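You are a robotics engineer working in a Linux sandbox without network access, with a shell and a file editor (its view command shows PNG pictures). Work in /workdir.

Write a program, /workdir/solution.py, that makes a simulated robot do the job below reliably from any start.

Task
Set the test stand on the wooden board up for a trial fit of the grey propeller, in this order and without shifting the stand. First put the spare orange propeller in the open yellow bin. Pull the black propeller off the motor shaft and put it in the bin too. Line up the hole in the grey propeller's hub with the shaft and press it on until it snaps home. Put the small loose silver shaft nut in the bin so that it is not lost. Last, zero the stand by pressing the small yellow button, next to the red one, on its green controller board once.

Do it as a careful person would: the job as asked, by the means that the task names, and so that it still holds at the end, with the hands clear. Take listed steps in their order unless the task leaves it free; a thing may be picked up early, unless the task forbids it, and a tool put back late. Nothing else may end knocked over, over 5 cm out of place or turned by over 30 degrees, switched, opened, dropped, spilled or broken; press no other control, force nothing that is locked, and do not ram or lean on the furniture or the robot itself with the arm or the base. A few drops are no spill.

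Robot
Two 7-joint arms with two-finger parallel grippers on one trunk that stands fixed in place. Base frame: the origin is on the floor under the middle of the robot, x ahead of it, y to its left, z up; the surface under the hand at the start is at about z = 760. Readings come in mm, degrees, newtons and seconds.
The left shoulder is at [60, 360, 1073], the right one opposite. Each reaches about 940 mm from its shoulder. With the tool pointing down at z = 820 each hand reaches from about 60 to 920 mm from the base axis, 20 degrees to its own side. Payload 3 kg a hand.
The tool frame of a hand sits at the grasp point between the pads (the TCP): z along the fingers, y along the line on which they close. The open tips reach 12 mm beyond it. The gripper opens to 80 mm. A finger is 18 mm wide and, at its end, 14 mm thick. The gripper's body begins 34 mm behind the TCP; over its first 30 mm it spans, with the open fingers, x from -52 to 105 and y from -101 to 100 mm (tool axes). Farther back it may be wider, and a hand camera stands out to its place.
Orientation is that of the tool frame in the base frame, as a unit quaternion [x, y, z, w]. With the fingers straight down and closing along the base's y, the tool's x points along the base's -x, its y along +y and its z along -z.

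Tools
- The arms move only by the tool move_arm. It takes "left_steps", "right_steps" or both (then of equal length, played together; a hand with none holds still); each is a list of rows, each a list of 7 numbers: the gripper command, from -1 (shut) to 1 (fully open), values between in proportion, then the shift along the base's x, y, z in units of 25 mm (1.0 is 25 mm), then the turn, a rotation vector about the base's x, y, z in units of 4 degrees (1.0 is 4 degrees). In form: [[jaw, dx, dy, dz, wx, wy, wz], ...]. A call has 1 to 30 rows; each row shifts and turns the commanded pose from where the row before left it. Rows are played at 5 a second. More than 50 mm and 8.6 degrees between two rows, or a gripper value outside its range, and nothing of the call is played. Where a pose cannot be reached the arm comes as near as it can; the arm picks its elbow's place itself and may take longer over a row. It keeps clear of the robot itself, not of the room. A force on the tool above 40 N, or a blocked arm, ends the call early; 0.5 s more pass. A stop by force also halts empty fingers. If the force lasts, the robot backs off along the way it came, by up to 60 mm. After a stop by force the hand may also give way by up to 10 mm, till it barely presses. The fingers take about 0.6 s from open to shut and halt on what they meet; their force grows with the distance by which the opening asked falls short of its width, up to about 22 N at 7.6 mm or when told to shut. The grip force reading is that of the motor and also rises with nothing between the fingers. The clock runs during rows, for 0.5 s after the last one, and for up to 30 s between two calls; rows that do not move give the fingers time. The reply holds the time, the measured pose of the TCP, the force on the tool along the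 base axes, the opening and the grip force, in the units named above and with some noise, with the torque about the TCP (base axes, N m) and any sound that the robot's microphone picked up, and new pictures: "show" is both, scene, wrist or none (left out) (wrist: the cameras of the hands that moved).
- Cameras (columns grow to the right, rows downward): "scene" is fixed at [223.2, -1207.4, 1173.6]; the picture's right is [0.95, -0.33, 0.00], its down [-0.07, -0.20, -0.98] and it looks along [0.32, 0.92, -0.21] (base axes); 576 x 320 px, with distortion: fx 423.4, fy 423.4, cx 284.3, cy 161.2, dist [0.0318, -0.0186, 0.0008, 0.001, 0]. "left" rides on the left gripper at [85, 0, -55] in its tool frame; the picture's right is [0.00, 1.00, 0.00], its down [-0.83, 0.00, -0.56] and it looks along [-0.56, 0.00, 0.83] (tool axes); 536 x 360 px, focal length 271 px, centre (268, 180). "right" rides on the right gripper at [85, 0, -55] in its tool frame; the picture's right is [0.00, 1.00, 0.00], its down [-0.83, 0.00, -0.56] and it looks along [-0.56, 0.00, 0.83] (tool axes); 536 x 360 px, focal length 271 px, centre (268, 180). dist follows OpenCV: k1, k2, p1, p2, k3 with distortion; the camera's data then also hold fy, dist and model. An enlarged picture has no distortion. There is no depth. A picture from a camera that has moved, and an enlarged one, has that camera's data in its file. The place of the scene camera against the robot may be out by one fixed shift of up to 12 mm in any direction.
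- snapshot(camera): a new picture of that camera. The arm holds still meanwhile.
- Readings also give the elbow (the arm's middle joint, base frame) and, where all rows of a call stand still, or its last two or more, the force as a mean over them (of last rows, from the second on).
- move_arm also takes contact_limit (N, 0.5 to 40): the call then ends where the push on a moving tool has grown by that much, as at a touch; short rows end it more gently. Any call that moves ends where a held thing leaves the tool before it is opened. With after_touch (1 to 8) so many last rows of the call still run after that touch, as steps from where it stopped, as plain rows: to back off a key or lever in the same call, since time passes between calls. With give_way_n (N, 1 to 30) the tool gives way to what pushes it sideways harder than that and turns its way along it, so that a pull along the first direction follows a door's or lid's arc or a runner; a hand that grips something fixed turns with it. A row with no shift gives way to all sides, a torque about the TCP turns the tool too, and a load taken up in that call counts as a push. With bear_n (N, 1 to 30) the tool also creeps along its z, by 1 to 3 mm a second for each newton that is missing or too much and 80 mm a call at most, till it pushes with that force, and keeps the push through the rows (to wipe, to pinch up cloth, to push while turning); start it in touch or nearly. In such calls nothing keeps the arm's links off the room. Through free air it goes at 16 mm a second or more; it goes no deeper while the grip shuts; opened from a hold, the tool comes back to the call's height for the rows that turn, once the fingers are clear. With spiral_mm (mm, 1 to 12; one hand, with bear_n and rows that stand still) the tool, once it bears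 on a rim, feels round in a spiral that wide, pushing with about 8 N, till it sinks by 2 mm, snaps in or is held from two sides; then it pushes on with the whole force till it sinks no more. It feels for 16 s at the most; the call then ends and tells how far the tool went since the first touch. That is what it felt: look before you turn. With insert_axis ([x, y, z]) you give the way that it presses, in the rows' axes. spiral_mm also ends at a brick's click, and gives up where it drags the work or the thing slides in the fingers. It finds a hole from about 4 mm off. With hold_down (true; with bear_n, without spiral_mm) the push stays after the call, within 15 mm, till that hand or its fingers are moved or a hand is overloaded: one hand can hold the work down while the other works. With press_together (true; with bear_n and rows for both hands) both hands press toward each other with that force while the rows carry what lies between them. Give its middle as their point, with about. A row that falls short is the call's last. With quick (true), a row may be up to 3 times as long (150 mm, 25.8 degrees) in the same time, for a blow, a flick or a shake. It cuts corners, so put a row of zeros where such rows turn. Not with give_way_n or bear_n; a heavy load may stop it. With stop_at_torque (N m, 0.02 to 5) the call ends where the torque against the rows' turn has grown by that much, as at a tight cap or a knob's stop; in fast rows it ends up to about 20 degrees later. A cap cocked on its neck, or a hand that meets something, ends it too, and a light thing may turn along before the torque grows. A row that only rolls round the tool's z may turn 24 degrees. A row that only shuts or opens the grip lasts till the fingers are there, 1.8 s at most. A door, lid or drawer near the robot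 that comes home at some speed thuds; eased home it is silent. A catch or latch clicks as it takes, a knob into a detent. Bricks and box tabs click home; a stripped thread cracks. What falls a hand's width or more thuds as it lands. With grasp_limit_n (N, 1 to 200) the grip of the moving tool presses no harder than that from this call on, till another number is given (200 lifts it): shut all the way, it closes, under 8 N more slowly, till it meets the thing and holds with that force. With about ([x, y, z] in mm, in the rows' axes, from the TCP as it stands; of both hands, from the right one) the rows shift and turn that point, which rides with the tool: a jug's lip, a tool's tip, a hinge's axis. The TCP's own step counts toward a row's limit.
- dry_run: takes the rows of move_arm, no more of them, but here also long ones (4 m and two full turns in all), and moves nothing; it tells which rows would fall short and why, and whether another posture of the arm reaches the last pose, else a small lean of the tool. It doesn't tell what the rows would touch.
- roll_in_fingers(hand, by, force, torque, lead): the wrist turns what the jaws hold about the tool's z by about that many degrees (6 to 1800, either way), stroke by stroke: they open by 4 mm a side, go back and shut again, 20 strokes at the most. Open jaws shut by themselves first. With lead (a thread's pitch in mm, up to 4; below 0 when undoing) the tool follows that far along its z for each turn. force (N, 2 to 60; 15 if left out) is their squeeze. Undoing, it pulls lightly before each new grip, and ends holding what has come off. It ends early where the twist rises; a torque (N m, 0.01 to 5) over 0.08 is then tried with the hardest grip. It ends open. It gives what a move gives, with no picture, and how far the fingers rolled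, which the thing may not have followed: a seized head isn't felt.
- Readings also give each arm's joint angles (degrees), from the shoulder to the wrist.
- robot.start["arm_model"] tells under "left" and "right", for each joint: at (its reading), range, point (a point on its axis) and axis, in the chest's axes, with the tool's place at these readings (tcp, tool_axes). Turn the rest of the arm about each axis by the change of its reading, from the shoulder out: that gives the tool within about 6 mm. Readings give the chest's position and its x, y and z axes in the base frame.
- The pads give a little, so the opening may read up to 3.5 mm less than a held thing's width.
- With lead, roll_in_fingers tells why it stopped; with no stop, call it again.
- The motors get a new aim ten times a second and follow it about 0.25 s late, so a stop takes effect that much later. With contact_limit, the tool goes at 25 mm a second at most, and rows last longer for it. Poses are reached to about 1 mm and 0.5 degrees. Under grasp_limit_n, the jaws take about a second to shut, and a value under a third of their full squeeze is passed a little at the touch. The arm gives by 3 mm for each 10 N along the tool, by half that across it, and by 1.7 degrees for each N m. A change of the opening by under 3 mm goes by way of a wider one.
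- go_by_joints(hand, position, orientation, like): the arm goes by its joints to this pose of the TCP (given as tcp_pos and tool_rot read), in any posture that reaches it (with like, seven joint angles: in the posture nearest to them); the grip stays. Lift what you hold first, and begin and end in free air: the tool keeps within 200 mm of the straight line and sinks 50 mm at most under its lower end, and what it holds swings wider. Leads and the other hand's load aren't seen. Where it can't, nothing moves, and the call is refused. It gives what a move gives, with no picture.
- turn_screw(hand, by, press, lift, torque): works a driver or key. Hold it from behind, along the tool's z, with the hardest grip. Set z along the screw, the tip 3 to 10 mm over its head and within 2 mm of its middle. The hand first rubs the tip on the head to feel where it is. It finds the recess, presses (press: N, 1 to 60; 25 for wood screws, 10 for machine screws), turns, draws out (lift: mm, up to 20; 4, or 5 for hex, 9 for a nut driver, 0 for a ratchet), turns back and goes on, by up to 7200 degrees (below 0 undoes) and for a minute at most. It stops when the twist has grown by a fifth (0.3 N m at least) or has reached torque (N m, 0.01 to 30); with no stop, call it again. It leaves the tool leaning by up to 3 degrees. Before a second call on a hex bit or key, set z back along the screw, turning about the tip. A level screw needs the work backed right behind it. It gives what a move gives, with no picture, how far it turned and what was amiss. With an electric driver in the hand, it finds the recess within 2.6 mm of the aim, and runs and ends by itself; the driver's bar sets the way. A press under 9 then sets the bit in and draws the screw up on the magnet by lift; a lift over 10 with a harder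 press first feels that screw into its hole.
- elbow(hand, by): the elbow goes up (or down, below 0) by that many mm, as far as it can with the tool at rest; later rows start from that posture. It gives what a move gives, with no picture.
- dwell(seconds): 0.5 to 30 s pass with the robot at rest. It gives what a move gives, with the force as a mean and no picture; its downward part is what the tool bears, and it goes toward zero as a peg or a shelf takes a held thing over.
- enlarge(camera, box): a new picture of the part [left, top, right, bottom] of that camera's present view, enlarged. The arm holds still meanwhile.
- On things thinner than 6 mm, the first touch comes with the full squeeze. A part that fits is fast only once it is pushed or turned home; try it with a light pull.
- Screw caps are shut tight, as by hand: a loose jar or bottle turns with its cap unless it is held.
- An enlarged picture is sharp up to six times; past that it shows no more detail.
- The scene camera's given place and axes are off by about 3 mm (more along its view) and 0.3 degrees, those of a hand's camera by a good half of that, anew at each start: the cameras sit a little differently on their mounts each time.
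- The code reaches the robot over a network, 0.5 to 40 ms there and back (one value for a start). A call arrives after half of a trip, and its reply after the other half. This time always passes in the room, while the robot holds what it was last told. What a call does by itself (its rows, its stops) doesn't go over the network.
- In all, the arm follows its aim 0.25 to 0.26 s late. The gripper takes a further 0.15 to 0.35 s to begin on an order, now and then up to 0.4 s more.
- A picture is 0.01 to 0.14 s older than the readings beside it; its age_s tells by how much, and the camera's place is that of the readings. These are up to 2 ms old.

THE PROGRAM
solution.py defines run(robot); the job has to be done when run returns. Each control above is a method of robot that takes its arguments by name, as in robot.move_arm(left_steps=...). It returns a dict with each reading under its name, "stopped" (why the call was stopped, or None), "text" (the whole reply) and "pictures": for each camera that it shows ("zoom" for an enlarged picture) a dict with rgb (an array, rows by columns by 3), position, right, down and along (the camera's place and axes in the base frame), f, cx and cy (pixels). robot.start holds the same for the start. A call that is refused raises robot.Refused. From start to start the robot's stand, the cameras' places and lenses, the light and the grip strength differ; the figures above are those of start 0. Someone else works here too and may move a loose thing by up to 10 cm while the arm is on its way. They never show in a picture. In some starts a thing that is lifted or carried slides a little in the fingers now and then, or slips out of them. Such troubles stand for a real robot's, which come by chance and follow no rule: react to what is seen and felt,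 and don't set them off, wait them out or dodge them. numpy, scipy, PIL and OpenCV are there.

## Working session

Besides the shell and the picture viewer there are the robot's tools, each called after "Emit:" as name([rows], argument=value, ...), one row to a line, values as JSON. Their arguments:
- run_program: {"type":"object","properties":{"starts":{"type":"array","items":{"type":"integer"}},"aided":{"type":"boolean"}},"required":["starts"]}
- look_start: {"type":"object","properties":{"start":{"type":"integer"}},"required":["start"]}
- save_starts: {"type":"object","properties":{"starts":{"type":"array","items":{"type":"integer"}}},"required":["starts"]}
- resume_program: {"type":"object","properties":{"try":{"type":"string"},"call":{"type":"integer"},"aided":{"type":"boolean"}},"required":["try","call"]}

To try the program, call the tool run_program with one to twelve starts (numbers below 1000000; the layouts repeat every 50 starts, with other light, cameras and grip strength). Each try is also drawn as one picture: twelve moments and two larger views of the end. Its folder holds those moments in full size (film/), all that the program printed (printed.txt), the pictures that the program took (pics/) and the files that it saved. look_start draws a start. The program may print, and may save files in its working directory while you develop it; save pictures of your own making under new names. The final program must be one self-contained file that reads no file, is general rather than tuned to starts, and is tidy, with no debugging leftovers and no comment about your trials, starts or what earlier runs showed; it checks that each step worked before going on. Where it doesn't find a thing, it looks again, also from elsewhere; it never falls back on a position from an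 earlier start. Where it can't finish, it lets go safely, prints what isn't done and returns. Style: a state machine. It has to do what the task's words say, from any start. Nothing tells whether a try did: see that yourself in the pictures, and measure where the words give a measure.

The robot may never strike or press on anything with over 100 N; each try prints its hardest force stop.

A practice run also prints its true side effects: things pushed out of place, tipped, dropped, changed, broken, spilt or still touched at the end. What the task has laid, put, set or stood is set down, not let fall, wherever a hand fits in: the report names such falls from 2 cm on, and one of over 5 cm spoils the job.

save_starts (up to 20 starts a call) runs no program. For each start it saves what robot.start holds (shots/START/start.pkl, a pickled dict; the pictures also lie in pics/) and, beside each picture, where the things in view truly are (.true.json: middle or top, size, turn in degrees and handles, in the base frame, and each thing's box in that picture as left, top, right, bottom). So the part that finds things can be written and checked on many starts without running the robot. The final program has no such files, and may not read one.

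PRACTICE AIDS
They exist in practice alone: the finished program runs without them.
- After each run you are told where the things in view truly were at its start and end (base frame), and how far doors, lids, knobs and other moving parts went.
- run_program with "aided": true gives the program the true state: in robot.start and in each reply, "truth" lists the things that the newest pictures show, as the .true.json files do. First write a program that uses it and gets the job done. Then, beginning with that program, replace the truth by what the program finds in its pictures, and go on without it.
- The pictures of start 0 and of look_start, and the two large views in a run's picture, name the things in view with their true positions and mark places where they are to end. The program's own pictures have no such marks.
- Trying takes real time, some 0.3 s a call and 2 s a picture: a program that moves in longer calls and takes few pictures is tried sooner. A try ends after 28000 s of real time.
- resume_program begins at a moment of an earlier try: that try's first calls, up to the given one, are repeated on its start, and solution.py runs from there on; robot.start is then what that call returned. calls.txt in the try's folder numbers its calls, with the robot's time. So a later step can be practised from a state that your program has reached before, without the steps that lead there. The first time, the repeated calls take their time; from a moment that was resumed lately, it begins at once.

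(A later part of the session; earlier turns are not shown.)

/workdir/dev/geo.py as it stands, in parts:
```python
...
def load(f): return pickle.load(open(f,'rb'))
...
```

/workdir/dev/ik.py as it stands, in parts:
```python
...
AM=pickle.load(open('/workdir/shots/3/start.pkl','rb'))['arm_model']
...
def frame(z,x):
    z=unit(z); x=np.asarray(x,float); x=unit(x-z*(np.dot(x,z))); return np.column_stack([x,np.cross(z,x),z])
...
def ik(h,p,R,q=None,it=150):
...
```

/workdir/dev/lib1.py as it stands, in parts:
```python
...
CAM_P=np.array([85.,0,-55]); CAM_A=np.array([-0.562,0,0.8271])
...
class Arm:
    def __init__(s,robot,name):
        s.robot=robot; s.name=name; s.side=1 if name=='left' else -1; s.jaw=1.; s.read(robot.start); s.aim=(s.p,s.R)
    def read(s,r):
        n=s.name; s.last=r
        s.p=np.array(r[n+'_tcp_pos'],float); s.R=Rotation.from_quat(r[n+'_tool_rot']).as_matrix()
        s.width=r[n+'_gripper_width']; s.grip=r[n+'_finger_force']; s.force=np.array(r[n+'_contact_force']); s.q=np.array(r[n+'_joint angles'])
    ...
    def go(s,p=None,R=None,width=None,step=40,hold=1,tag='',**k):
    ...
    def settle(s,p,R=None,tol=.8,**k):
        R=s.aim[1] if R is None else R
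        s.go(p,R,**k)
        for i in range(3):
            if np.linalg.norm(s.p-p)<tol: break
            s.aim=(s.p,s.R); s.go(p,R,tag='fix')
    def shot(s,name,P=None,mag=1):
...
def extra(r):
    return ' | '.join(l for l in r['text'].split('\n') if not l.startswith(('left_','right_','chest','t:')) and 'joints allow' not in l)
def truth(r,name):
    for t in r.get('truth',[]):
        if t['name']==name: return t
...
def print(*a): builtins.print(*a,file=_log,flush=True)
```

```bash
cd /workdir; cat dev/e10.py; echo ------; cat dev/e11.py; echo ------; cat dev/geo.py; echo -----; cat dev/mont.py; echo ----; cat dev/ik.py
```

```text
G=np.array([-6.25,0,9.3])
def park(A):
    A.go([A.aim[0][0],A.aim[0][1],max(A.aim[0][2],1000)],hold=0)
    A.go([480,A.side*380,1080],DOWN,hold=0)
def inhand(A,name,tag,cam=None):
    r=A.shot(name.split()[0]+'_'+tag); t=truth(r,name)
    if t is None:
        r=A.robot.snapshot(camera='scene'); t=truth(r,name)
    print('>>',name,tag,None if t is None else (A.R.T@(np.array(t['centre'])-A.p),t['centre'],t['yaw'],t['tilt'],t['foot_top_z']),'w',A.width,A.grip)
    return t
def pick(A,hub,e,name):
    R=lean(e,UP,35); P=hub-R@G
    A.go(P+[0,0,220],R,width=32)
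    t=inhand(A,name,'above')
    if t and np.linalg.norm(np.array(t['centre'])-hub)>3:
        print('>> MOVED',name,hub,t); hub=np.r_[t['centre'][:2],hub[2]]; f=heading(t['yaw']); e=f*np.sign(f@e); R=lean(e,UP,35); P=hub-R@G
    A.settle(P+[0,0,10],R)
    t=inhand(A,name,'near')
    if t and np.linalg.norm(np.array(t['centre'])-hub)>3:
        print('>> MOVED LATE',name,hub,t); A.go(P+[0,0,40]); hub=np.r_[t['centre'][:2],hub[2]]; f=heading(t['yaw']); e=f*np.sign(f@e); R=lean(e,UP,35); P=hub-R@G;  A.go(P+[0,0,40],R); A.settle(P+[0,0,10],R)
    A.go(P-[0,0,8],step=2,contact_limit=3,hold=0)
    A.settle(np.r_[P[:2],A.p[2]+1])
    A.go(width=0,hold=4)
    A.go(P+[0,0,90],step=20); inhand(A,name,'held')
def hand_over(A,B,H,L,name):
    sg=A.side; Q=rot(UP,sg*48)
    e=Q@np.array([-1.,0,0]); n=Q@unit([0,sg,1]); d=Q@unit([0,sg,-1])
    th=math.degrees(math.asin(86/(L-16)))+2
    Rg=lean(e,n,35); Rt=lean(e,-d,-th)
    A.go([A.p[0],A.p[1],H[2]+60]); A.go(H-Rg@G+[0,0,60],Rg); A.settle(H-Rg@G)
    K=H+e*(L/2-16); Pt=K-Rt@[0,0,5.]
    B.go(Pt-70*d+[0,0,100],Rt,width=36); B.go(Pt-50*d)
    inhand(A,name,'g0')
    B.settle(Pt,step=10)
    B.go(width=0,hold=4)
    A.go(width=32,hold=3); A.go(A.p+50*n,step=15)
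    r=A.shot(name.split()[0]+'_g1'); t=truth(r,name); print('>>',name,'g1',t and B.R.T@(np.array(t['centre'])-B.p),B.width,B.grip)
    park(A)
def place(B,bin_,L,name,yaw,off):
    u=heading(yaw); R=lean(-u,UP,0)
    reach=math.sqrt((L-16)**2-86**2)
    P=bin_-u*(reach/2-6)+off; P[2]=760+125-34+4
    B.go([B.p[0],B.p[1],1010]); B.go([P[0],P[1],1010],R)
    inhand(B,name,'p0')
    B.settle(P+[0,0,25],step=20)
    B.go(P,step=3,contact_limit=4)
    inhand(B,name,'p1')
    B.go(width=14,hold=4); B.go(P+[0,0,120])
    inhand(B,name,'p2')
    park(B)
def run(robot):
    Lf,Rt=Arm(robot,'left'),Arm(robot,'right')
    off=np.array(truth(robot.start,'parts bin')['centre'])-[550,180,822]; off[2]=0
    bin_=off+[550,180,760]; H=off+[560,-120,860]
    park(Lf)
    pick(Rt,off+[550,-270,765],np.array([0,-1.,0]),'orange propeller')
    hand_over(Rt,Lf,H,178,'orange propeller')
    place(Lf,bin_,178,'orange propeller',180+20,np.zeros(3))
    C=off+[811.3,-97.3,874.]; a=heading(136); b=heading(46)*cs(44)[0]+UP*cs(44)[1]
    RS=lean(-b,a,35); P=C+1.5*a-RS@G
    Lf.go(P+50*a+[0,0,150],RS,width=32); Lf.go(P+40*a); Lf.shot('black_near',C,3)
    Lf.settle(P,step=8); Lf.go(width=0,hold=4); Lf.go(P+30*a,step=3); inhand(Lf,'black propeller','held')
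    Lf.go(P+60*a+[0,0,60])
    hand_over(Lf,Rt,H,215,'black propeller')
    place(Rt,bin_,215,'black propeller',24,np.zeros(3))
    pick(Lf,off+[580,-50,764.5],np.array([-1.,0,0]),'grey propeller')
    Lf.go(P+60*a+[0,0,80],RS); Lf.go(P+40*a); inhand(Lf,'grey propeller','s0'); Lf.settle(P+17*a,step=8); Lf.shot('grey_s1',C+20*a,4)
    if Lf.width>8:
        r=robot.move_arm(left_steps=[[-1,0,0,0,0,0,0]]*5,bear_n=4,spiral_mm=2,insert_axis=[float(x) for x in -a]); Lf.read(r); Lf.aim=(Lf.p,Lf.R)
        print('>>',extra(r),(Lf.p-P)@a)
    Lf.go(width=32,hold=3); Lf.go(Lf.p+40*a,step=10); r=Lf.shot('grey_s2',C,3); print('>>',truth(r,'grey propeller'))
    Lf.go(Lf.p+20*a+[0,0,120])
    N=off+[643,-170,765]; A=Lf
    A.go(N+[0,0,200],DOWN,width=30); t=inhand(A,'spinner nut','above')
    if t and np.linalg.norm(np.array(t['centre'])-N)>3: print('>> MOVED nut',t); N=np.array(t['centre'])
    N=N+[-3,0,0]
    A.settle(N+[0,0,18]); inhand(A,'spinner nut','near'); A.go(N,step=2,contact_limit=3,hold=0); A.settle(np.r_[N[:2],A.p[2]+1]); A.go(width=0,hold=4)
    A.go(N+[0,0,200]); inhand(A,'spinner nut','held'); R=lean(np.array([0,1.,0]),UP,35); Pn=bin_+[0,52,36]
    A.go(Pn-R[:,2]*150+[0,0,40],R); A.settle(Pn-R[:,2]*130); A.go(Pn-R[:,2]*30,step=15,contact_limit=5); A.go(Pn,step=4,contact_limit=3); inhand(A,'spinner nut','p1')
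    A.go(width=22,hold=3); A.go(Pn-R[:,2]*130,step=15); inhand(A,'spinner nut','p2')
    A.go(A.p+[0,0,80]); park(A); A=Rt
    Bt=off+[910,-233,786]; f=heading(40); l=heading(130); R=lean(-f,UP,-32)
    Pb=Bt-2.5*f-4*l-R@[9,0,12]
    A.go([600,-260,1020],DOWN,width=0); A.go(Pb+[-30,-30,160],R); A.shot('b0',Bt,4); A.settle(Pb+[0,0,6],step=20)
    rows=[[-1,0,0,-1/25,0,0,0]]*12+[[-1,0,0,5/25,0,0,0]]*2
    r=robot.move_arm(right_steps=rows,contact_limit=3,after_touch=2); A.read(r); A.aim=(A.p,A.R); print('>> press',A.p-Pb,extra(r))
    A.go(Pb+[-30,-30,160]); A.shot('b2',Bt,4); park(A)
------
def run(robot):
    Lf,A=Arm(robot,'left'),Arm(robot,'right')
    off=np.array(truth(robot.start,'parts bin')['centre'])-[550,180,822]; off[2]=0
    Lf.go([480,380,1080],DOWN)
    Bt=off+[910,-233,786]; f=heading(40); l=heading(130); R=lean(-f,UP,-30)
    Pb=Bt-2.5*f-4*l-R@[9,0,12]
    A.go([600,-260,1020],DOWN,width=0); A.go(Pb+[-30,-30,160],R); r=A.shot('b0',Bt,4); print('>>',truth(r,'zero button'))
    for rep in range(4):
      for name,step,n,kw in [('c2',2,8,1),('c5',5,3,1),('jab3',8,1,0),('jab5',10,1,0),('two',5,2,0)]:
        A.settle(Pb+[0,0,6],step=20)
        if kw:
            rows=[[-1,0,0,-step/25,0,0,0]]*n+[[-1,0,0,10/25,0,0,0]]
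            r=robot.move_arm(right_steps=rows,contact_limit=2,after_touch=1)
        else:
            rows=[[-1,0,0,-step/25,0,0,0]]*n+[[-1,0,0,0,0,0,0]]+[[-1,0,0,step*n/25,0,0,0]]
            r=robot.move_arm(right_steps=rows)
        A.read(r); A.aim=(A.p,A.R); print('>>',name,r['text'].count('click'),A.p-Pb,extra(r)[:80])
    A.go(Pb+[-30,-30,160]); r=A.shot('b2',Bt,4); print('>>',truth(r,'zero button'))
------
import numpy as np, pickle, cv2
from scipy.spatial.transform import Rotation as Rot
np.set_printoptions(precision=2,suppress=True,linewidth=200)
def load(f): return pickle.load(open(f,'rb'))
def ray(p,u,v):
    d=p['along']+p['right']*(u-p['cx'])/p['f']+p['down']*(v-p['cy'])/p['f']
    return np.array(p['position']),d/np.linalg.norm(d)
def tri(obs):
    A=np.zeros((3,3));b=np.zeros(3);R=[ray(*o) for o in obs]
    for o,d in R:
        M=np.eye(3)-np.outer(d,d);A+=M;b+=M@o
    X=np.linalg.solve(A,b)
    return X,np.array([np.linalg.norm(np.cross(X-o,d)) for o,d in R])
def onplane(p,u,v,P,n=(0,0,1)):
    o,d=ray(p,u,v); n=np.array(n,float)
    return o+d*((np.array(P)-o)@n)/(d@n)
def proj(pic,P):
    d=np.asarray(P,float)-pic['position']; z=d@pic['along']
    return np.stack([pic['cx']+pic['f']*(d@pic['right'])/z,pic['cy']+pic['f']*(d@pic['down'])/z],-1)
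def ortho(p,O,ex,ey,w,h,res):
    xs=(np.arange(int(w/res))*res-w/2); ys=(np.arange(int(h/res))*res-h/2)
    P=np.array(O,float)+xs[None,:,None]*np.array(ex,float)+ys[:,None,None]*np.array(ey,float)
    uv=proj(p,P).astype(np.float32)
    return cv2.remap(p['rgb'],uv[...,0],uv[...,1],cv2.INTER_CUBIC)
-----
import sys
from PIL import Image, ImageDraw
def mont(files,cols=3,scale=1.0,out='/workdir/dev/m.png'):
    ims=[Image.open(f).convert('RGB') for f in files]
    ims=[m.resize((int(m.width*scale),int(m.height*scale)),Image.LANCZOS) for m in ims]
    w=max(m.width for m in ims); h=max(m.height for m in ims)
    W=Image.new('RGB',(w*min(cols,len(ims)),h*((len(ims)+cols-1)//cols)))
    d=ImageDraw.Draw(W)
    for i,m in enumerate(ims):
        W.paste(m,((i%cols)*w,(i//cols)*h)); d.text(((i%cols)*w+3,(i//cols)*h+3),files[i][-32:],fill=(0,255,0))
    W.save(out); print([m.size for m in ims][:3],W.size)
if __name__=='__main__':
    mont(sys.argv[3:],int(sys.argv[1]),float(sys.argv[2]))
----
import numpy as np, pickle, math
from scipy.spatial.transform import Rotation as Rot
from scipy.optimize import least_squares
np.set_printoptions(precision=1,suppress=True,linewidth=200)
AM=pickle.load(open('/workdir/shots/3/start.pkl','rb'))['arm_model']
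CH=np.array([0,0,1073.1])
DOWN = np.array([[-1.,0,0],[0,1,0],[0,0,-1]])
def unit(v):
    v=np.asarray(v,float); return v/np.linalg.norm(v)
def rod(a,t):
    K=np.array([[0,-a[2],a[1]],[a[2],0,-a[0]],[-a[1],a[0],0]]); return np.eye(3)+math.sin(t)*K+(1-math.cos(t))*K@K
def rot(axis,deg): return rod(unit(axis),math.radians(deg))
def frame(z,x):
    z=unit(z); x=np.asarray(x,float); x=unit(x-z*(np.dot(x,z))); return np.column_stack([x,np.cross(z,x),z])
def fk(h,q):
    m=AM[h]; R=np.eye(3); t=np.zeros(3); pts=[]; ax=[]
    for i in range(7):
        p=np.array(m['point'][i]); a=unit(m['axis'][i]); pts.append(R@p+t+CH); ax.append(R@a)
        Q=rod(a,math.radians(q[i]-m['at'][i])); t=t+R@(p-Q@p); R=R@Q
    return R@np.array(m['tcp'])+t+CH, R@np.array(m['tool_axes']).T, np.array(pts), np.array(ax)
def ik(h,p,R,q=None,it=150):
    m=AM[h]; lo,hi=np.array(m['range']).T; q=np.array(m['at'] if q is None else q,float)
    p0,R0,_,_=fk(h,q); w=Rot.from_matrix(R@R0.T).as_rotvec()
    rest=np.array([10,0,5,110,0,75,0.])
    for k in range(it):
        s=min(1,(k+1)/(it*.5)); pt=p0+(p-p0)*s; Rt=Rot.from_rotvec(w*s).as_matrix()@R0
        t,Q,P,A=fk(h,q)
        J=np.vstack([np.cross(A,t-P).T/200,A.T]); e=np.r_[(pt-t)/200,Rot.from_matrix(Rt@Q.T).as_rotvec()]
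        Ji=J.T@np.linalg.inv(J@J.T+1e-3*np.eye(6))
        mid=(lo+hi)/2; u=(q-mid)/((hi-lo)/2)
        z=-0.15*u**7-0.02*np.radians(q-rest)*[1,0,1,0,.3,0,0]
        q=np.clip(q+np.degrees(Ji@e+(np.eye(7)-Ji@J)@z),lo,hi)
    t,Q,P,A=fk(h,q)
    return q,np.linalg.norm(t-p)+np.degrees(Rot.from_matrix(R@Q.T).magnitude()),np.minimum(q-lo,hi-q).min(),P
def show(h,p,R,tag='',q=None):
    q,e,m,P=ik(h,np.array(p,float),R,q); print(tag,h,np.array(p,float),'q',np.round(q).astype(int),'err %.1f margin %.0f'%(e,m),'elbow',P[3],'wrist',P[4]); return q
if __name__=='__main__':
    show('left',[621.6,105.7,1133.6],DOWN)
    for x in(400,550):
      for y in(-150,0):
        show('left',[x,y,850],rot([1,0,0],-45)@DOWN); show('right',[x+70,y,850],rot([1,0,0],45)@DOWN)
```

```bash
cd /workdir; ls runs/015_start1 runs/015_start1/pics runs/014_start1; cat runs/015_start1/log.txt | cut -c1-220 | grep '>>' | head -30; python3 - <<'E'
import json,glob
f=sorted(glob.glob('shots/0/pics/*.true.json'))
for x in f:
    d=json.load(open(x))
    print(x)
    for t in (d if isinstance(d,list) else d.get('things',d)): print('  ',t)
E
```

```text
runs/014_start1:
b0.pkl
b0.png
b2.pkl
b2.png
black_g0.pkl
black_g0.png
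black_g1.pkl
black_g1.png
black_held.pkl
black_held.png
black_near.pkl
black_near.png
black_p0.pkl
black_p0.png
black_p1.pkl
black_p1.png
black_p2.pkl
black_p2.png
calls.txt
film
film.png
grey_above.pkl
grey_above.png
grey_held.pkl
grey_held.png
grey_near.pkl
grey_near.png
grey_s0.pkl
grey_s0.png
grey_s1.pkl
grey_s1.png
grey_s2.pkl
grey_s2.png
orange_above.pkl
orange_above.png
orange_g0.pkl
orange_g0.png
orange_g1.pkl
orange_g1.png
orange_held.pkl
orange_held.png
orange_near.pkl
orange_near.png
orange_p0.pkl
orange_p0.png
orange_p1.pkl
orange_p1.png
orange_p2.pkl
orange_p2.png
pics
printed.txt
solution.py
spinner_above.pkl
spinner_above.png
spinner_held.pkl
spinner_held.png
spinner_near.pkl
spinner_near.png
spinner_p1.pkl
spinner_p1.png
spinner_p2.pkl
spinner_p2.png

runs/015_start1:
b0.pkl
b0.png
b2.pkl
b2.png
calls.txt
film
film.png
log.txt
pics
printed.txt
solution.py

runs/015_start1/pics:
000_left.json
000_left.png
000_right.json
000_right.png
000_scene.json
000_scene.png
005_zoom.json
005_zoom.png
071_zoom.json
071_zoom.png
>> {'name': 'zero button', 'centre': [810.0, -183.0, 785.0], 'handles': [[810.0, -183.0, 786.0]], 'moves': 'slides', 'axis': [0.0, 0.0, -1.0], 'now': -0.0, 'shut_open': [0.0, 1.0]}
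>> c2 2 [-0.   0.   8.3] a touch in row 6; it went on from row 9 | heard: click, click
>> c5 3 [ 1.4  0.1 -1.3] heard: click, click, click | stopped in row 4 (right hand): the force on the too
>> jab3 0 [ 0.8 -0.4  6.4] 
>> jab5 2 [0.3 0.7 5.2] heard: click, click
>> two 0 [-1.2 -0.2  7. ] 
>> c2 3 [-0.9 -0.3  5.3] a touch in row 7; it went on from row 9 | heard: click, click, click
>> c5 3 [ 0.2 -0.7 -3.4] heard: click, click, click | stopped in row 4 (right hand): the force on the too
>> jab3 0 [0.1 0.3 7. ] 
>> jab5 2 [0.4 0.6 4. ] heard: click, click
>> two 0 [-0.4 -0.3  6.9] 
>> c2 4 [-0.6 -0.2  6.4] a touch in row 8; it went on from row 9 | heard: click, click, click, click
>> c5 1 [ 0.7 -0.7 -4.8] heard: click | stopped in row 4 (right hand): the force on the tool changed by a
>> jab3 0 [-0.4 -0.5  5.9] 
>> jab5 0 [ 0.7 -0.3  5.4] 
>> two 0 [ 0.1 -0.4  5.4] 
>> c2 0 [-0.2 -0.5  4.8] a touch in row 7; it went on from row 9
>> c5 0 [-0.6 -0.4 -4.6] stopped in row 4 (right hand): the force on the tool changed by as much as was a
>> jab3 0 [-0.1  0.6  6. ] 
>> jab5 0 [-0.4  0.6  6.1] 
>> two 0 [-0.3 -0.7  5.6] 
>> {'name': 'zero button', 'centre': [819.0, -182.0, 785.0], 'handles': [[819.0, -182.0, 786.0]], 'moves': 'slides', 'axis': [0.0, 0.0, -1.0], 'now': -0.0, 'shut_open': [0.0, 1.0]}
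shots/0/pics/000_left.true.json
   {'name': 'orange propeller', 'centre': [550.0, -270.0, 765.0], 'size': [178.0, 21.0, 10.0], 'yaw': -90.0, 'tilt': 0, 'foot_top_z': [760.0, 770.0], 'box': [0, 1, 51, 18]}
   {'name': 'parts bin', 'centre': [550.0, 180.0, 822.0], 'size': [150.0, 235.0, 125.0], 'yaw': -90.0, 'tilt': 0, 'foot_top_z': [760.0, 885.0], 'handles': [[436.0, 180.0, 825.0]], 'box': [267, 0, 429, 128]}
   {'name': 'motor bell', 'centre': [827.0, -113.0, 874.0], 'moves': 'turns', 'axis': [-0.72, 0.69, 0.0], 'pivot': [841.0, -126.0, 874.0], 'now': 0.0, 'shut_open': [0.0, 360.0], 'box': [116, 208, 141, 233]}
   {'name': 'black propeller', 'centre': [811.0, -97.0, 874.0], 'size': [159.0, 154.0, 9.0], 'yaw': -134.0, 'tilt': 90, 'foot_top_z': [798.0, 951.0], 'box': [109, 158, 163, 270]}
   {'name': 'spinner nut', 'centre': [643.0, -170.0, 765.0], 'size': [10.0, 10.0, 13.0], 'yaw': -90.0, 'tilt': 90, 'foot_top_z': [760.0, 770.0], 'box': [83, 76, 92, 87]}
   {'name': 'grey propeller', 'centre': [580.0, -50.0, 765.0], 'size': [203.0, 19.0, 9.0], 'yaw': 0.0, 'tilt': 0, 'foot_top_z': [760.0, 769.0], 'box': [146, 0, 174, 106]}
   {'name': 'pliers', 'centre': [785.0, 217.0, 768.0], 'size': [173.0, 40.0, 16.0], 'yaw': -8.0, 'tilt': 1, 'foot_top_z': [758.0, 777.0], 'handles': [[746.0, 230.0, 767.0]], 'box': [321, 128, 338, 203]}
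   {'name': 'marker pen', 'centre': [460.0, -450.0, 769.0], 'size': [135.0, 20.0, 18.0], 'yaw': -90.0, 'tilt': 0, 'foot_top_z': [760.0, 778.0]}
shots/0/pics/000_right.true.json
   {'name': 'orange propeller', 'centre': [550.0, -270.0, 765.0], 'size': [178.0, 21.0, 10.0], 'yaw': -90.0, 'tilt': 0, 'foot_top_z': [760.0, 770.0], 'box': [190, 112, 298, 124]}
   {'name': 'parts bin', 'centre': [550.0, 180.0, 822.0], 'size': [150.0, 235.0, 125.0], 'yaw': -90.0, 'tilt': 0, 'foot_top_z': [760.0, 885.0], 'handles': [[436.0, 180.0, 825.0]], 'box': [448, 39, 536, 219]}
   {'name': 'motor bell', 'centre': [827.0, -113.0, 874.0], 'moves': 'turns', 'axis': [-0.72, 0.69, 0.0], 'pivot': [841.0, -126.0, 874.0], 'now': 0.0, 'shut_open': [0.0, 360.0], 'box': [321, 269, 346, 289]}
   {'name': 'black propeller', 'centre': [811.0, -97.0, 874.0], 'size': [159.0, 154.0, 9.0], 'yaw': -134.0, 'tilt': 90, 'foot_top_z': [798.0, 951.0], 'box': [306, 224, 378, 331]}
   {'name': 'spinner nut', 'centre': [643.0, -170.0, 765.0], 'size': [10.0, 10.0, 13.0], 'yaw': -90.0, 'tilt': 90, 'foot_top_z': [760.0, 770.0], 'box': [298, 162, 304, 170]}
   {'name': 'grey propeller', 'centre': [580.0, -50.0, 765.0], 'size': [203.0, 19.0, 9.0], 'yaw': 0.0, 'tilt': 0, 'foot_top_z': [760.0, 769.0], 'box': [360, 71, 390, 182]}
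   {'name': 'pliers', 'centre': [785.0, 217.0, 768.0], 'size': [173.0, 40.0, 16.0], 'yaw': -8.0, 'tilt': 1, 'foot_top_z': [758.0, 777.0], 'handles': [[746.0, 230.0, 767.0]], 'box': [462, 208, 485, 253]}
   {'name': 'marker pen', 'centre': [460.0, -450.0, 769.0], 'size': [135.0, 20.0, 18.0], 'yaw': -90.0, 'tilt': 0, 'foot_top_z': [760.0, 778.0], 'box': [67, 52, 166, 67]}
shots/0/pics/000_scene.true.json
   {'name': 'orange propeller', 'centre': [550.0, -270.0, 765.0], 'size': [178.0, 21.0, 10.0], 'yaw': -90.0, 'tilt': 0, 'foot_top_z': [760.0, 770.0], 'box': [275, 224, 302, 250]}
   {'name': 'parts bin', 'centre': [550.0, 180.0, 822.0], 'size': [150.0, 235.0, 125.0], 'yaw': -90.0, 'tilt': 0, 'foot_top_z': [760.0, 885.0], 'handles': [[436.0, 180.0, 825.0]], 'box': [206, 150, 283, 199]}
   {'name': 'motor bell', 'centre': [827.0, -113.0, 874.0], 'moves': 'turns', 'axis': [-0.72, 0.69, 0.0], 'pivot': [841.0, -126.0, 874.0], 'now': 0.0, 'shut_open': [0.0, 360.0], 'box': [346, 166, 361, 176]}
   {'name': 'black propeller', 'centre': [811.0, -97.0, 874.0], 'size': [159.0, 154.0, 9.0], 'yaw': -134.0, 'tilt': 90, 'foot_top_z': [798.0, 951.0], 'box': [342, 140, 358, 200]}
   {'name': 'spinner nut', 'centre': [643.0, -170.0, 765.0], 'size': [10.0, 10.0, 13.0], 'yaw': -90.0, 'tilt': 90, 'foot_top_z': [760.0, 770.0]}
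   {'name': 'grey propeller', 'centre': [580.0, -50.0, 765.0], 'size': [203.0, 19.0, 9.0], 'yaw': 0.0, 'tilt': 0, 'foot_top_z': [760.0, 769.0], 'box': [239, 205, 302, 213]}
   {'name': 'pliers', 'centre': [785.0, 217.0, 768.0], 'size': [173.0, 40.0, 16.0], 'yaw': -8.0, 'tilt': 1, 'foot_top_z': [758.0, 777.0], 'handles': [[746.0, 230.0, 767.0]], 'box': [282, 176, 324, 184]}
   {'name': 'marker pen', 'centre': [460.0, -450.0, 769.0], 'size': [135.0, 20.0, 18.0], 'yaw': -90.0, 'tilt': 0, 'foot_top_z': [760.0, 778.0], 'box': [263, 254, 291, 290]}
```

View /workdir/start0/pics/000_scene.png

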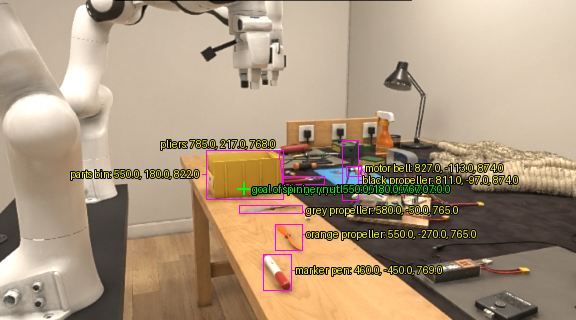

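```bash
cd /workdir; ls runs/00[4-9]* runs/01[0-3]* | grep -i -E "png|:" | tr '\n' ' '; python3 dev/mont.py 2 1.3 runs/015_start1/b0.png runs/015_start1/b2.png runs/015_start8/b0.png runs/015_start8/b2.png
```

```text
runs/004_start0: bin.png film.png front.png front_z2.png front_z6.png grey.png nut.png orange.png parts.png top.png top_z2.png top_z5.png runs/005_start0: b0.png b0z.png b1.png b1z.png b2.png b2z.png bin1.png bin2.png closed.png closedz.png film.png hand_front.png hand_frontz.png hand_frontz6.png hand_frontz6o.png hand_side.png hand_sidez.png hand_sidez6.png side.png sidez.png sidez6.png runs/006_start0: film.png k0.png k0z.png k1.png k1r.png k1s.png k1z.png k2r.png k2z.png k3r.png k3z.png k4r.png k4z.png o0.png o1.png o1z.png o2.png o3.png o4.png runs/007_start0: binA.png binB.png binC.png film.png o1z.png o2.png o2b.png o3.png o4.png s0.png runs/008_start0: film.png n1z.png n2.png n3.png n4.png n5.png o0z.png o1.png o1z.png o2.png o2b.png o4.png s0.png s1.png runs/009_start0: film.png k2.png k4.png o1.png o1z.png o2.png o2b.png o4.png s1.png runs/010_start0: film.png g0z.png g1z.png g2.png g2z.png i0r.png i0z.png i1r.png i1z.png k0z.png k1z.png k2z.png s0z.png runs/011_start0: film.png i1r.png i1z.png i2r.png runs/012_start0: film.png g1z.png g2.png g2z.png i0r.png i0z.png i1r.png i1z.png i2r.png k2z.png runs/012_start4: film.png g1z.png g2.png g2z.png i0r.png i0z.png i1r.png i1z.png i2r.png k2z.png runs/013_start0: b0.png b1.png b2.png black_g0.png black_held.png black_near.png black_p0.png black_p1.png black_p2.png black_s1.png black_t0.png black_t1.png black_t2.png film.png grey_above.png grey_held.png grey_near.png grey_s0.png grey_s1.png grey_s2.png nut_near.png nut_p0.png nut_p1.png nut_p2.png orange_above.png orange_g0.png orange_held.png orange_near.png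 orange_p0.png orange_p1.png orange_p2.png orange_s1.png orange_t0.png orange_t1.png orange_t2.png [(696, 468), (696, 468), (696, 468)] (1392, 936)
```

View /workdir/dev/m.png

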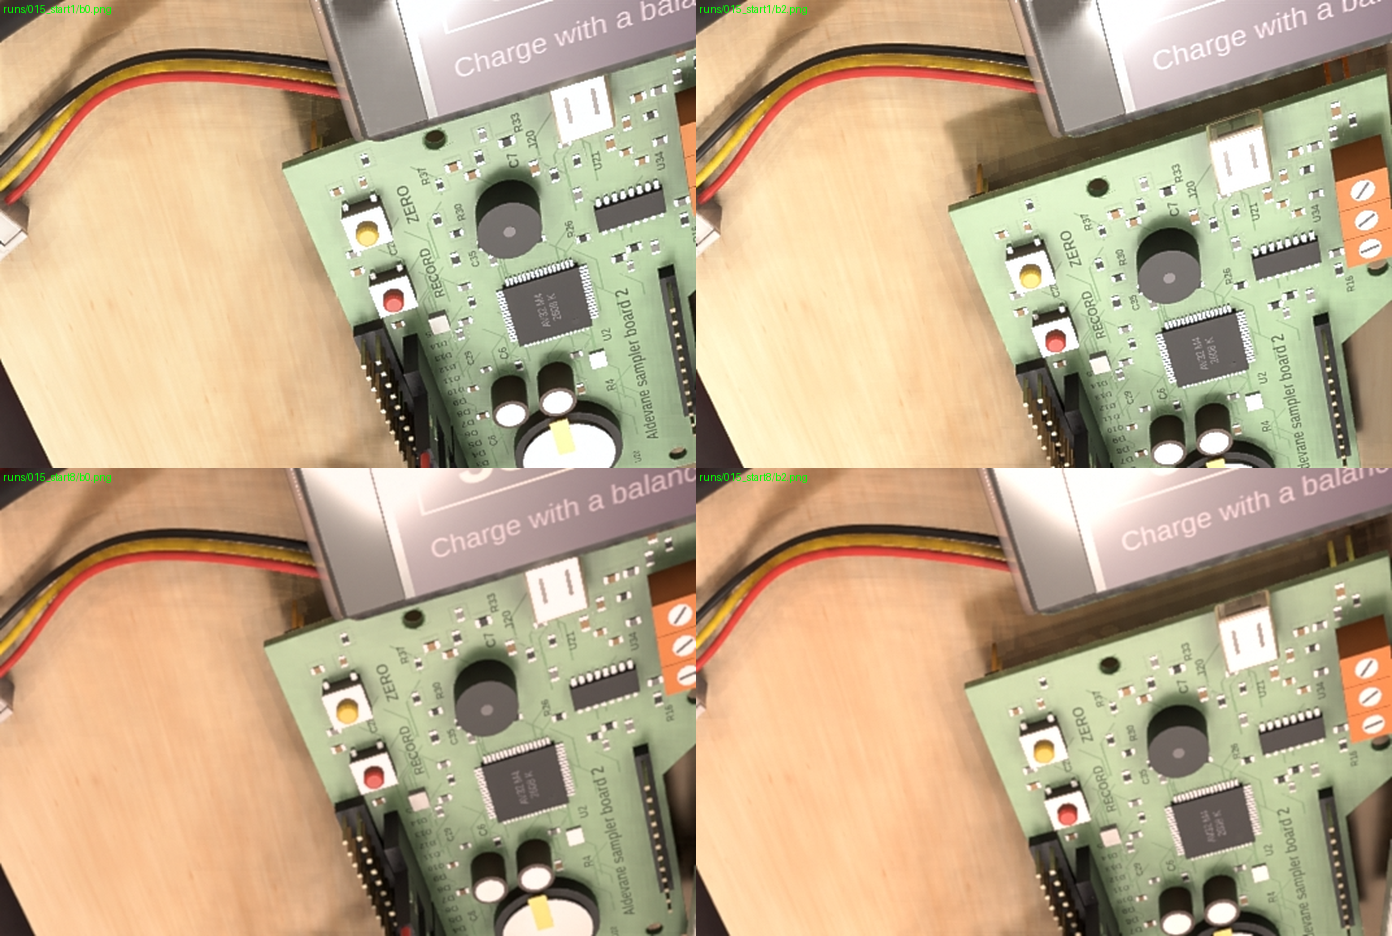

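```bash
cd /workdir; python3 - <<'E'
import json,glob,collections
c=collections.defaultdict(list)
for s in range(40):
    for f in sorted(glob.glob(f'shots/{s}/pics/*.true.json')):
        d=json.load(open(f)); d=d if isinstance(d,list) else d.get('things',d)
        b=[t for t in d if t['name']=='parts bin']
        if b: c[tuple(b[0]['centre'])].append(s); break
for k,v in c.items(): print(k,v)
E
cat > dev/t3.py <<'E'
import sys; sys.path.insert(0,'/workdir/dev')
from ik import *
UP=np.array([0,0,1.])
def cs(d): return math.cos(math.radians(d)),math.sin(math.radians(d))
def heading(d): return np.array([*cs(d),0.])
def lean(e,n,d):
    c,s=cs(d); return frame(-n*c+e*s,e)
for Bt in ([910,-233,786],[910,-183,786],[860,-183,786]):
  Bt=np.array(Bt,float)
  for hd in (-29,10,40):
    for th in (0,6,10,14,18):
        f=heading(hd); R=lean(-f,UP,-th); P=Bt-R@[7,0,12]-[0,0,3]
        q,e,m,_=ik('right',P,R)
        print(Bt,hd,th,np.round(q).astype(int),'%.1f %.0f'%(e,m))
print(AM['right']['range'])
E
python3 dev/t3.py
```

```text
(550.0, 180.0, 822.0) [0, 4, 8, 12, 16, 20]
(450.0, 230.0, 822.0) [1, 5, 9, 13, 17, 21]
(500.0, 180.0, 822.0) [2, 6, 10, 14, 18, 22, 24, 26]
(500.0, 230.0, 822.0) [3, 7, 15, 23, 25, 28, 29, 30, 31, 34, 35, 36, 37, 38]
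(550.0, 230.0, 822.0) [11, 19, 27, 33, 39]
(400.0, 230.0, 822.0) [32]
[ 910. -233.  786.] -29 0 [  8   5   0 165   0   7  37] 513.8 9
[ 910. -233.  786.] -29 6 [ 9 91 -3 10  0 75 39] 51.4 4
[ 910. -233.  786.] -29 10 [ 7 99 -5  6  0 97 40] 228.5 0
[ 910. -233.  786.] -29 14 [12 88 -8 18 -1 60 41] 19.0 11
[ 910. -233.  786.] -29 18 [ 13  84 -10  26  -2  57  43] 14.8 15
[ 910. -233.  786.] 10 0 [ 8 47  1 87 -1 45 -1] 158.5 52
[ 910. -233.  786.] 10 6 [ 8 97  0  6  0 78 -2] 115.4 0
[ 910. -233.  786.] 10 10 [ 8 80  0 28  0 62 -2] 36.6 19
[ 910. -233.  786.] 10 14 [ 8 74  1 42  0 49 -2] 21.4 25
[ 910. -233.  786.] 10 18 [ 8 85  1 25  0 52 -2] 3.2 14
[ 910. -233.  786.] 40 0 [  8  83   1  23  -1  74 -31] 61.4 16
[ 910. -233.  786.] 40 6 [  6  68   3  52   0  55 -32] 61.5 31
[ 910. -233.  786.] 40 10 [  6  78   4  29   0  65 -34] 49.1 21
[ 910. -233.  786.] 40 14 [  7  98   7   6   0  71 -35] 89.6 0
[ 910. -233.  786.] 40 18 [  4  82   9  30   1  54 -36] 11.0 17
[ 910. -183.  786.] -29 0 [12 54  0 64  0 61 40] 130.1 45
[ 910. -183.  786.] -29 6 [13 99 -3  6 -1 82 42] 159.7 0
[ 910. -183.  786.] -29 10 [17 63 -6 64  0 46 43] 83.8 36
[ 910. -183.  786.] -29 14 [16 75 -7 39 -2 56 45] 39.7 24
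[ 910. -183.  786.] -29 18 [ 25  47 -13  95  -1  25  47] 147.9 52
[ 910. -183.  786.] 10 0 [ 13  99   1   6  -1 130   1] 365.0 0
[ 910. -183.  786.] 10 6 [12 64  0 59 -1 51  2] 77.1 35
[ 910. -183.  786.] 10 10 [12 99  0  6 -1 75  2] 133.1 0
[ 910. -183.  786.] 10 14 [12 81  0 28  0 57  2] 27.8 18
[ 910. -183.  786.] 10 18 [12 91  0 14  0 57  2] 16.5 8
[ 910. -183.  786.] 40 0 [ 13  54  -1  74   1  52 -28] 130.3 45
[ 910. -183.  786.] 40 6 [ 10  66   3  53   0  56 -29] 71.3 33
[ 910. -183.  786.] 40 10 [ 11  99   4   6   0  76 -30] 137.8 0
[ 910. -183.  786.] 40 14 [  8  80   6  30   0  58 -31] 35.2 19
[ 910. -183.  786.] 40 18 [ 11  99   8   6   0  71 -32] 120.1 0
[ 860. -183.  786.] -29 0 [12 80  0 26  0 74 41] 25.7 19
[ 860. -183.  786.] -29 6 [14 76 -3 36 -2 62 43] 6.0 23
[ 860. -183.  786.] -29 10 [14 74  0 41 -8 58 46] 0.0 25
[ 860. -183.  786.] -29 14 [ 14  70  -1  50 -11  50  49] 0.0 29
[ 860. -183.  786.] -29 18 [ 16  67  -3  56 -14  44  53] 0.0 32
[ 860. -183.  786.] 10 0 [12 69  0 48  0 63  3] 34.0 30
[ 860. -183.  786.] 10 6 [12 81  1 28 -1 65  3] 0.7 18
[ 860. -183.  786.] 10 10 [11 71  3 48 -4 51  4] 0.0 28
[ 860. -183.  786.] 10 14 [11 67  3 57 -5 42  5] 0.0 32
[ 860. -183.  786.] 10 18 [11 64  3 63 -5 34  5] 0.0 35
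[ 860. -183.  786.] 40 0 [ 13  99   0   6   0  95 -27] 174.8 0
[ 860. -183.  786.] 40 6 [ 11  83   3  25   0  67 -28] 2.5 16
[ 860. -183.  786.] 40 10 [ 10  72   5  45   0  54 -29] 0.0 27
[ 860. -183.  786.] 40 14 [  8  68   6  54   2  46 -31] 0.0 31
[ 860. -183.  786.] 40 18 [  7  66   7  60   5  39 -34] 0.0 33
[[-164.0, 164.0], [-99.0, 99.0], [-164.0, 164.0], [6.0, 174.0], [-164.0, 164.0], [-33.0, 179.0], [-209.0, 119.0]]
```

```bash
cd /workdir; python3 dev/mont.py 2 1.4 runs/004_start0/top.png runs/004_start0/top_z2.png runs/005_start0/b0.png runs/005_start0/b1.png runs/005_start0/b2.png runs/005_start0/side.png
```

```text
[(750, 503), (750, 503), (750, 503)] (1500, 1509)
```

View /workdir/dev/m.png

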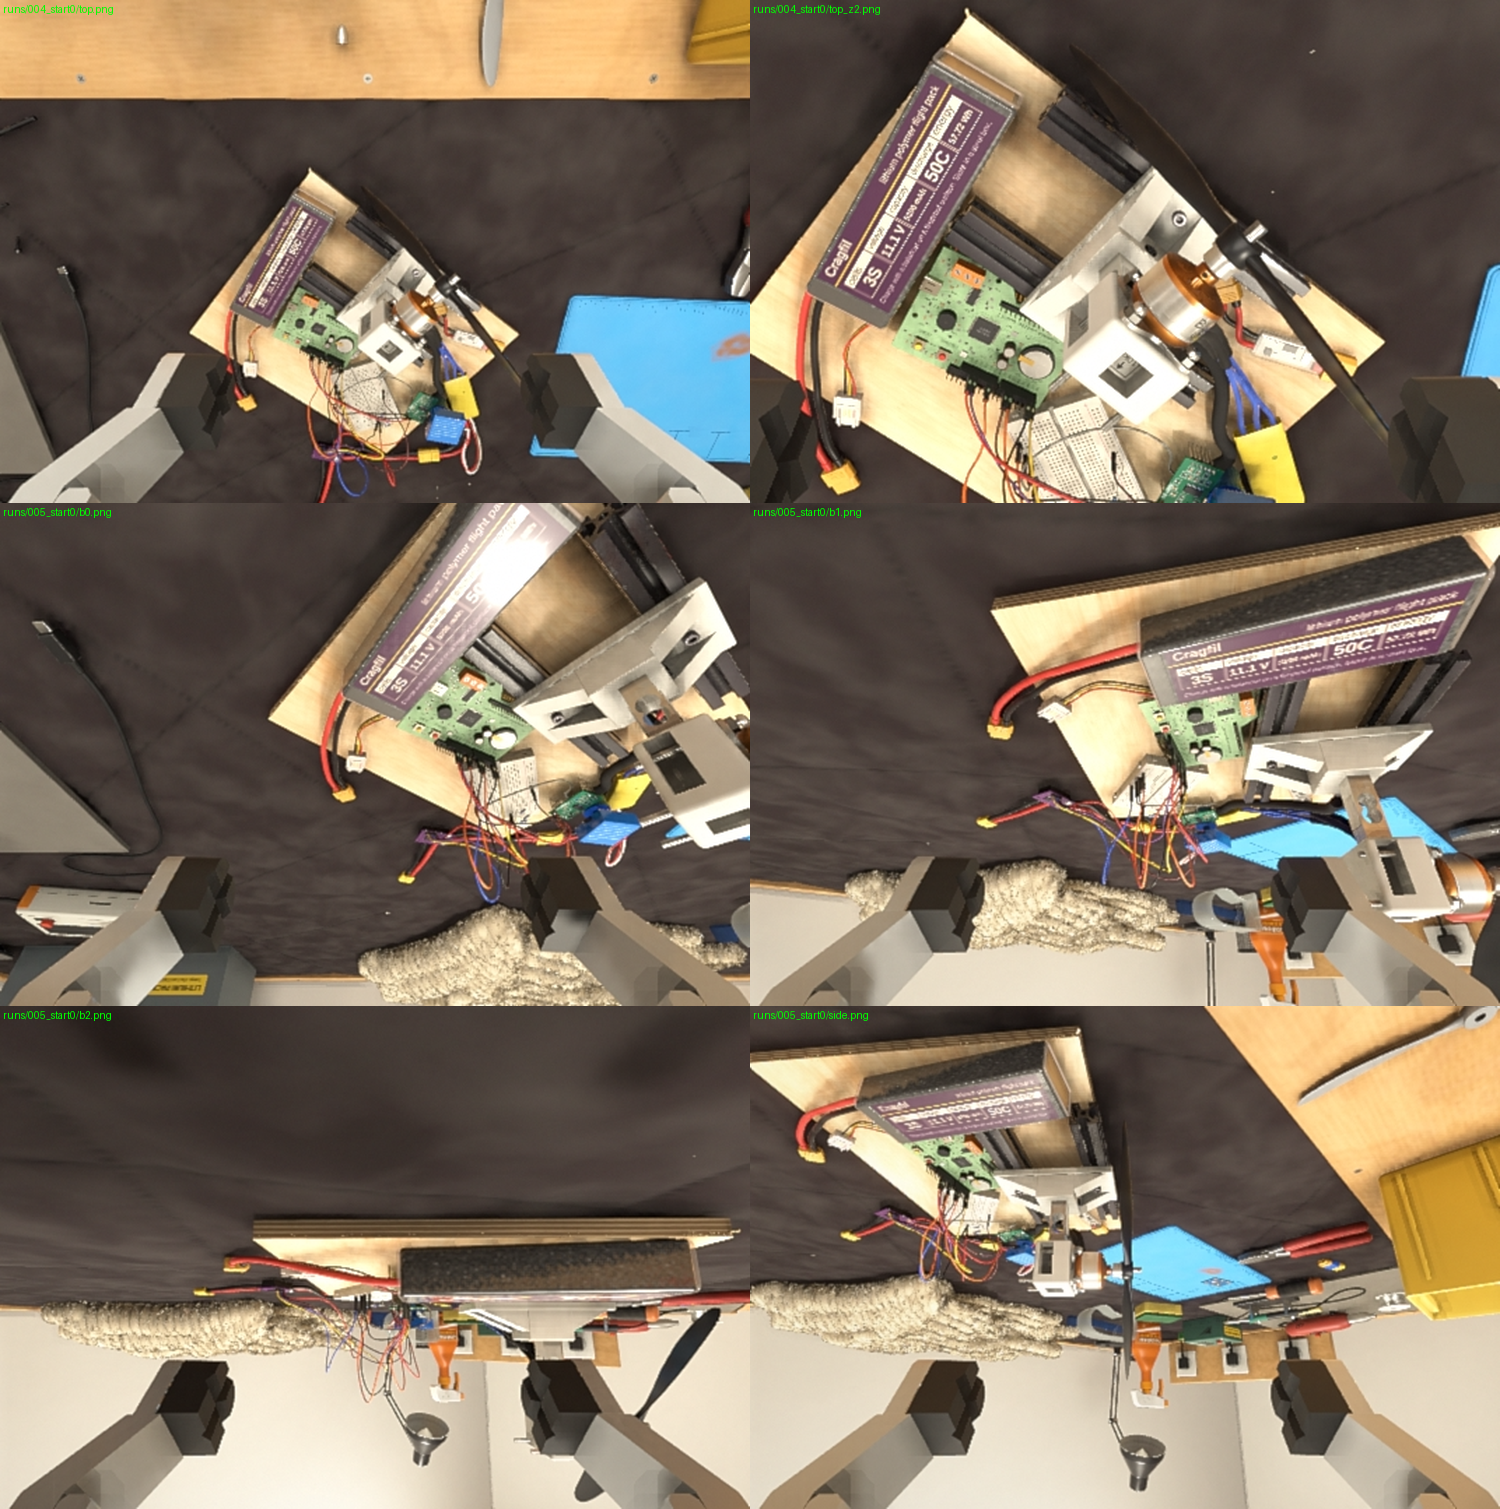

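Emit:
save_starts(starts=[40,41,42,43,44,45,46,47,48,49])

```text
shots/40: start.pkl, pics/000_scene.true.json, pics/000_right.true.json, pics/000_left.true.json
shots/41: start.pkl, pics/000_scene.true.json, pics/000_right.true.json, pics/000_left.true.json
shots/42: start.pkl, pics/000_scene.true.json, pics/000_right.true.json, pics/000_left.true.json
shots/43: start.pkl, pics/000_scene.true.json, pics/000_right.true.json, pics/000_left.true.json
shots/44: start.pkl, pics/000_scene.true.json, pics/000_right.true.json, pics/000_left.true.json
shots/45: start.pkl, pics/000_scene.true.json, pics/000_right.true.json, pics/000_left.true.json
shots/46: start.pkl, pics/000_scene.true.json, pics/000_right.true.json, pics/000_left.true.json
shots/47: start.pkl, pics/000_scene.true.json, pics/000_right.true.json, pics/000_left.true.json
shots/48: start.pkl, pics/000_scene.true.json, pics/000_right.true.json, pics/000_left.true.json
shots/49: start.pkl, pics/000_scene.true.json, pics/000_right.true.json, pics/000_left.true.json
```

```bash
cd /workdir; python3 - <<'E'
import json,glob,collections,pickle,numpy as np
from scipy.spatial.transform import Rotation as Rot
c=collections.defaultdict(list)
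for s in range(50):
    for f in sorted(glob.glob(f'shots/{s}/pics/*.true.json')):
        d=json.load(open(f)); d=d if isinstance(d,list) else d.get('things',d)
        b=[t for t in d if t['name']=='parts bin']
        if b: c[tuple(b[0]['centre'])].append(s); break
for k,v in c.items(): print(k,v)
np.set_printoptions(precision=2,suppress=True)
for s in range(6):
    r=pickle.load(open(f'shots/{s}/start.pkl','rb'))
    for h in('left','right'):
        R=Rot.from_quat(r[h+'_tool_rot']).as_matrix(); p=r['pictures'][h]
        print(s,h,np.array(p['position'])-R@[85,0,-55]-r[h+'_tcp_pos'],R.T@p['along']*100,R.T@p['right']*100,p['f'],p['cx'],p['cy'],r[h+'_tool_rot'])
E
python3 - <<'E'
s=open('/workdir/dev/lib1.py').read()
s=s.replace("s.jaw=1.; s.read(robot.start); s.aim=(s.p,s.R)","s.jaw=1.; s.bias=0; s.read(robot.start); s.bias=np.array(robot.start['pictures'][name]['position'])-s.R@CAM_P-s.p; s.read(robot.start); s.aim=(s.p,s.R)")
s=s.replace("s.p=np.array(r[n+'_tcp_pos'],float);","s.p=np.array(r[n+'_tcp_pos'],float)+s.bias;")
open('/workdir/dev/lib1.py','w').write(s)
E
cat > dev/e12.py <<'E'
def run(robot):
    Lf,A=Arm(robot,'left'),Arm(robot,'right')
    off=np.array(truth(robot.start,'parts bin')['centre'])-[550,180,822]; off[2]=0
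    Lf.go([480,380,1080],DOWN)
    Bt=off+[910,-233,786]; f=heading(-20); l=heading(70)
    A.go([600,-260,1020],DOWN,width=0)
    def mv(rows,**k):
        r=robot.move_arm(right_steps=[[-1,*(float(x) for x in np.array(d)/25),0,0,0] for d in rows],**k); A.read(r); A.aim=(A.p,A.R); return r
    for th,of in [(0,-3.5),(22,0),(22,-3),(10,0),(10,-3)]:
        R=lean(f,UP,-th); 
        Pb=Bt+of*f-5*l-R@[-9,0,12]
        A.go(Pb+[0,0,140],R); A.go(Pb+[0,0,30],R); r=A.shot('a%d_%d'%(th,-of),Bt,4); t=truth(r,'zero button'); print('>>',th,of,t and t['centre'])
        if t: Bt=np.array(t['handles'][0]); Pb=Bt+of*f-5*l-R@[-9,0,12]
        A.settle(Pb+[0,0,2],step=10,tol=.4)
        f0=A.force
        for i in range(10):
            r=mv([[0,0,-.6]]); print('>>  ',A.p-Pb,A.force-f0,r['text'].count('click'))
            if A.force[2]-f0[2]>6: break
        for i in range(3):
            r=mv([[0,0,1.5]]); print('>>  ',A.p-Pb,A.force-f0,r['text'].count('click'))
        for step in (1,2,2,4):
            A.settle(Pb+[0,0,4],step=10,tol=.4)
            r=mv([[0,0,-step]]*(12//step)+[[0,0,8]],contact_limit=3,after_touch=1); print('>> step',step,r['text'].count('click'),A.p-Pb,extra(r)[:60])
        A.go(Pb+[0,0,30],R); r=A.shot('z%d_%d'%(th,-of),Bt,4); t=truth(r,'zero button'); print('>>',th,of,t and t['centre'])
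        if t: Bt=np.array(t['handles'][0])
E
cat dev/lib1.py dev/e12.py > solution.py
```

```text
(550.0, 180.0, 822.0) [0, 4, 8, 12, 16, 20]
(450.0, 230.0, 822.0) [1, 5, 9, 13, 17, 21]
(500.0, 180.0, 822.0) [2, 6, 10, 14, 18, 22, 24, 26]
(500.0, 230.0, 822.0) [3, 7, 15, 23, 25, 28, 29, 30, 31, 34, 35, 36, 37, 38, 41, 45, 47]
(550.0, 230.0, 822.0) [11, 19, 27, 33, 39, 40, 44, 46, 48, 49]
(400.0, 230.0, 822.0) [32, 42, 43]
0 left [-0.3 -1.5 -0.1] [-56.2   -0.05  82.72] [ -0.1  100.    -0.01] 270.8 268.0 180.0 [0.0, 1.0, 0.0, 0.0]
0 right [-0.2  0.1 -0.7] [-56.17  -0.03  82.73] [ -0.08 100.    -0.02] 270.8 268.0 180.0 [0.0, 1.0, 0.0, 0.0]
1 left [-0.7 -1.1 -0.1] [-56.3    0.05  82.65] [  0.   100.    -0.05] 270.8 268.0 180.0 [0.0, 1.0, 0.0, 0.0]
1 right [-0.2  0.4 -0.7] [-56.28   0.05  82.66] [ -0.01 100.    -0.06] 270.8 268.0 180.0 [0.0, 1.0, 0.0, 0.0]
2 left [1.2 0.3 0.2] [-56.2   -0.11  82.7 ] [  0.03 100.     0.15] 270.8 268.0 180.0 [0.0, 1.0, 0.0, 0.0]
2 right [-0.2 -0.2 -0.9] [-56.21  -0.13  82.71] [ -0.03 100.     0.13] 270.8 268.0 180.0 [0.0, 1.0, 0.0, 0.0]
3 left [-0.9 -1.4 -0.1] [-56.33  -0.12  82.63] [  0.01 100.     0.15] 270.8 268.0 180.0 [0.0, 1.0, 0.0, 0.0]
3 right [-0.1  0.2 -0.6] [-56.3   -0.12  82.64] [ -0.01 100.     0.13] 270.8 268.0 180.0 [0.0, 1.0, 0.0, 0.0]
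4 left [-0.6 -1.   0.1] [-56.22   0.12  82.7 ] [  0.01 100.    -0.14] 270.8 268.0 180.0 [0.0, 1.0, 0.0, 0.0]
4 right [-0.1  0.4 -0.8] [-56.23   0.13  82.69] [  0.02 100.    -0.14] 270.8 268.0 180.0 [0.0, 1.0, 0.0, 0.0]
5 left [ 0.8 -0.7 -0.1] [-56.25  -0.16  82.69] [ -0.05 100.     0.16] 270.8 268.0 180.0 [0.0, 1.0, 0.0, 0.0]
5 right [-0.7  0.2 -0.6] [-56.22  -0.07  82.7 ] [  0.   100.     0.08] 270.8 268.0 180.0 [0.0, 1.0, 0.0, 0.0]
```

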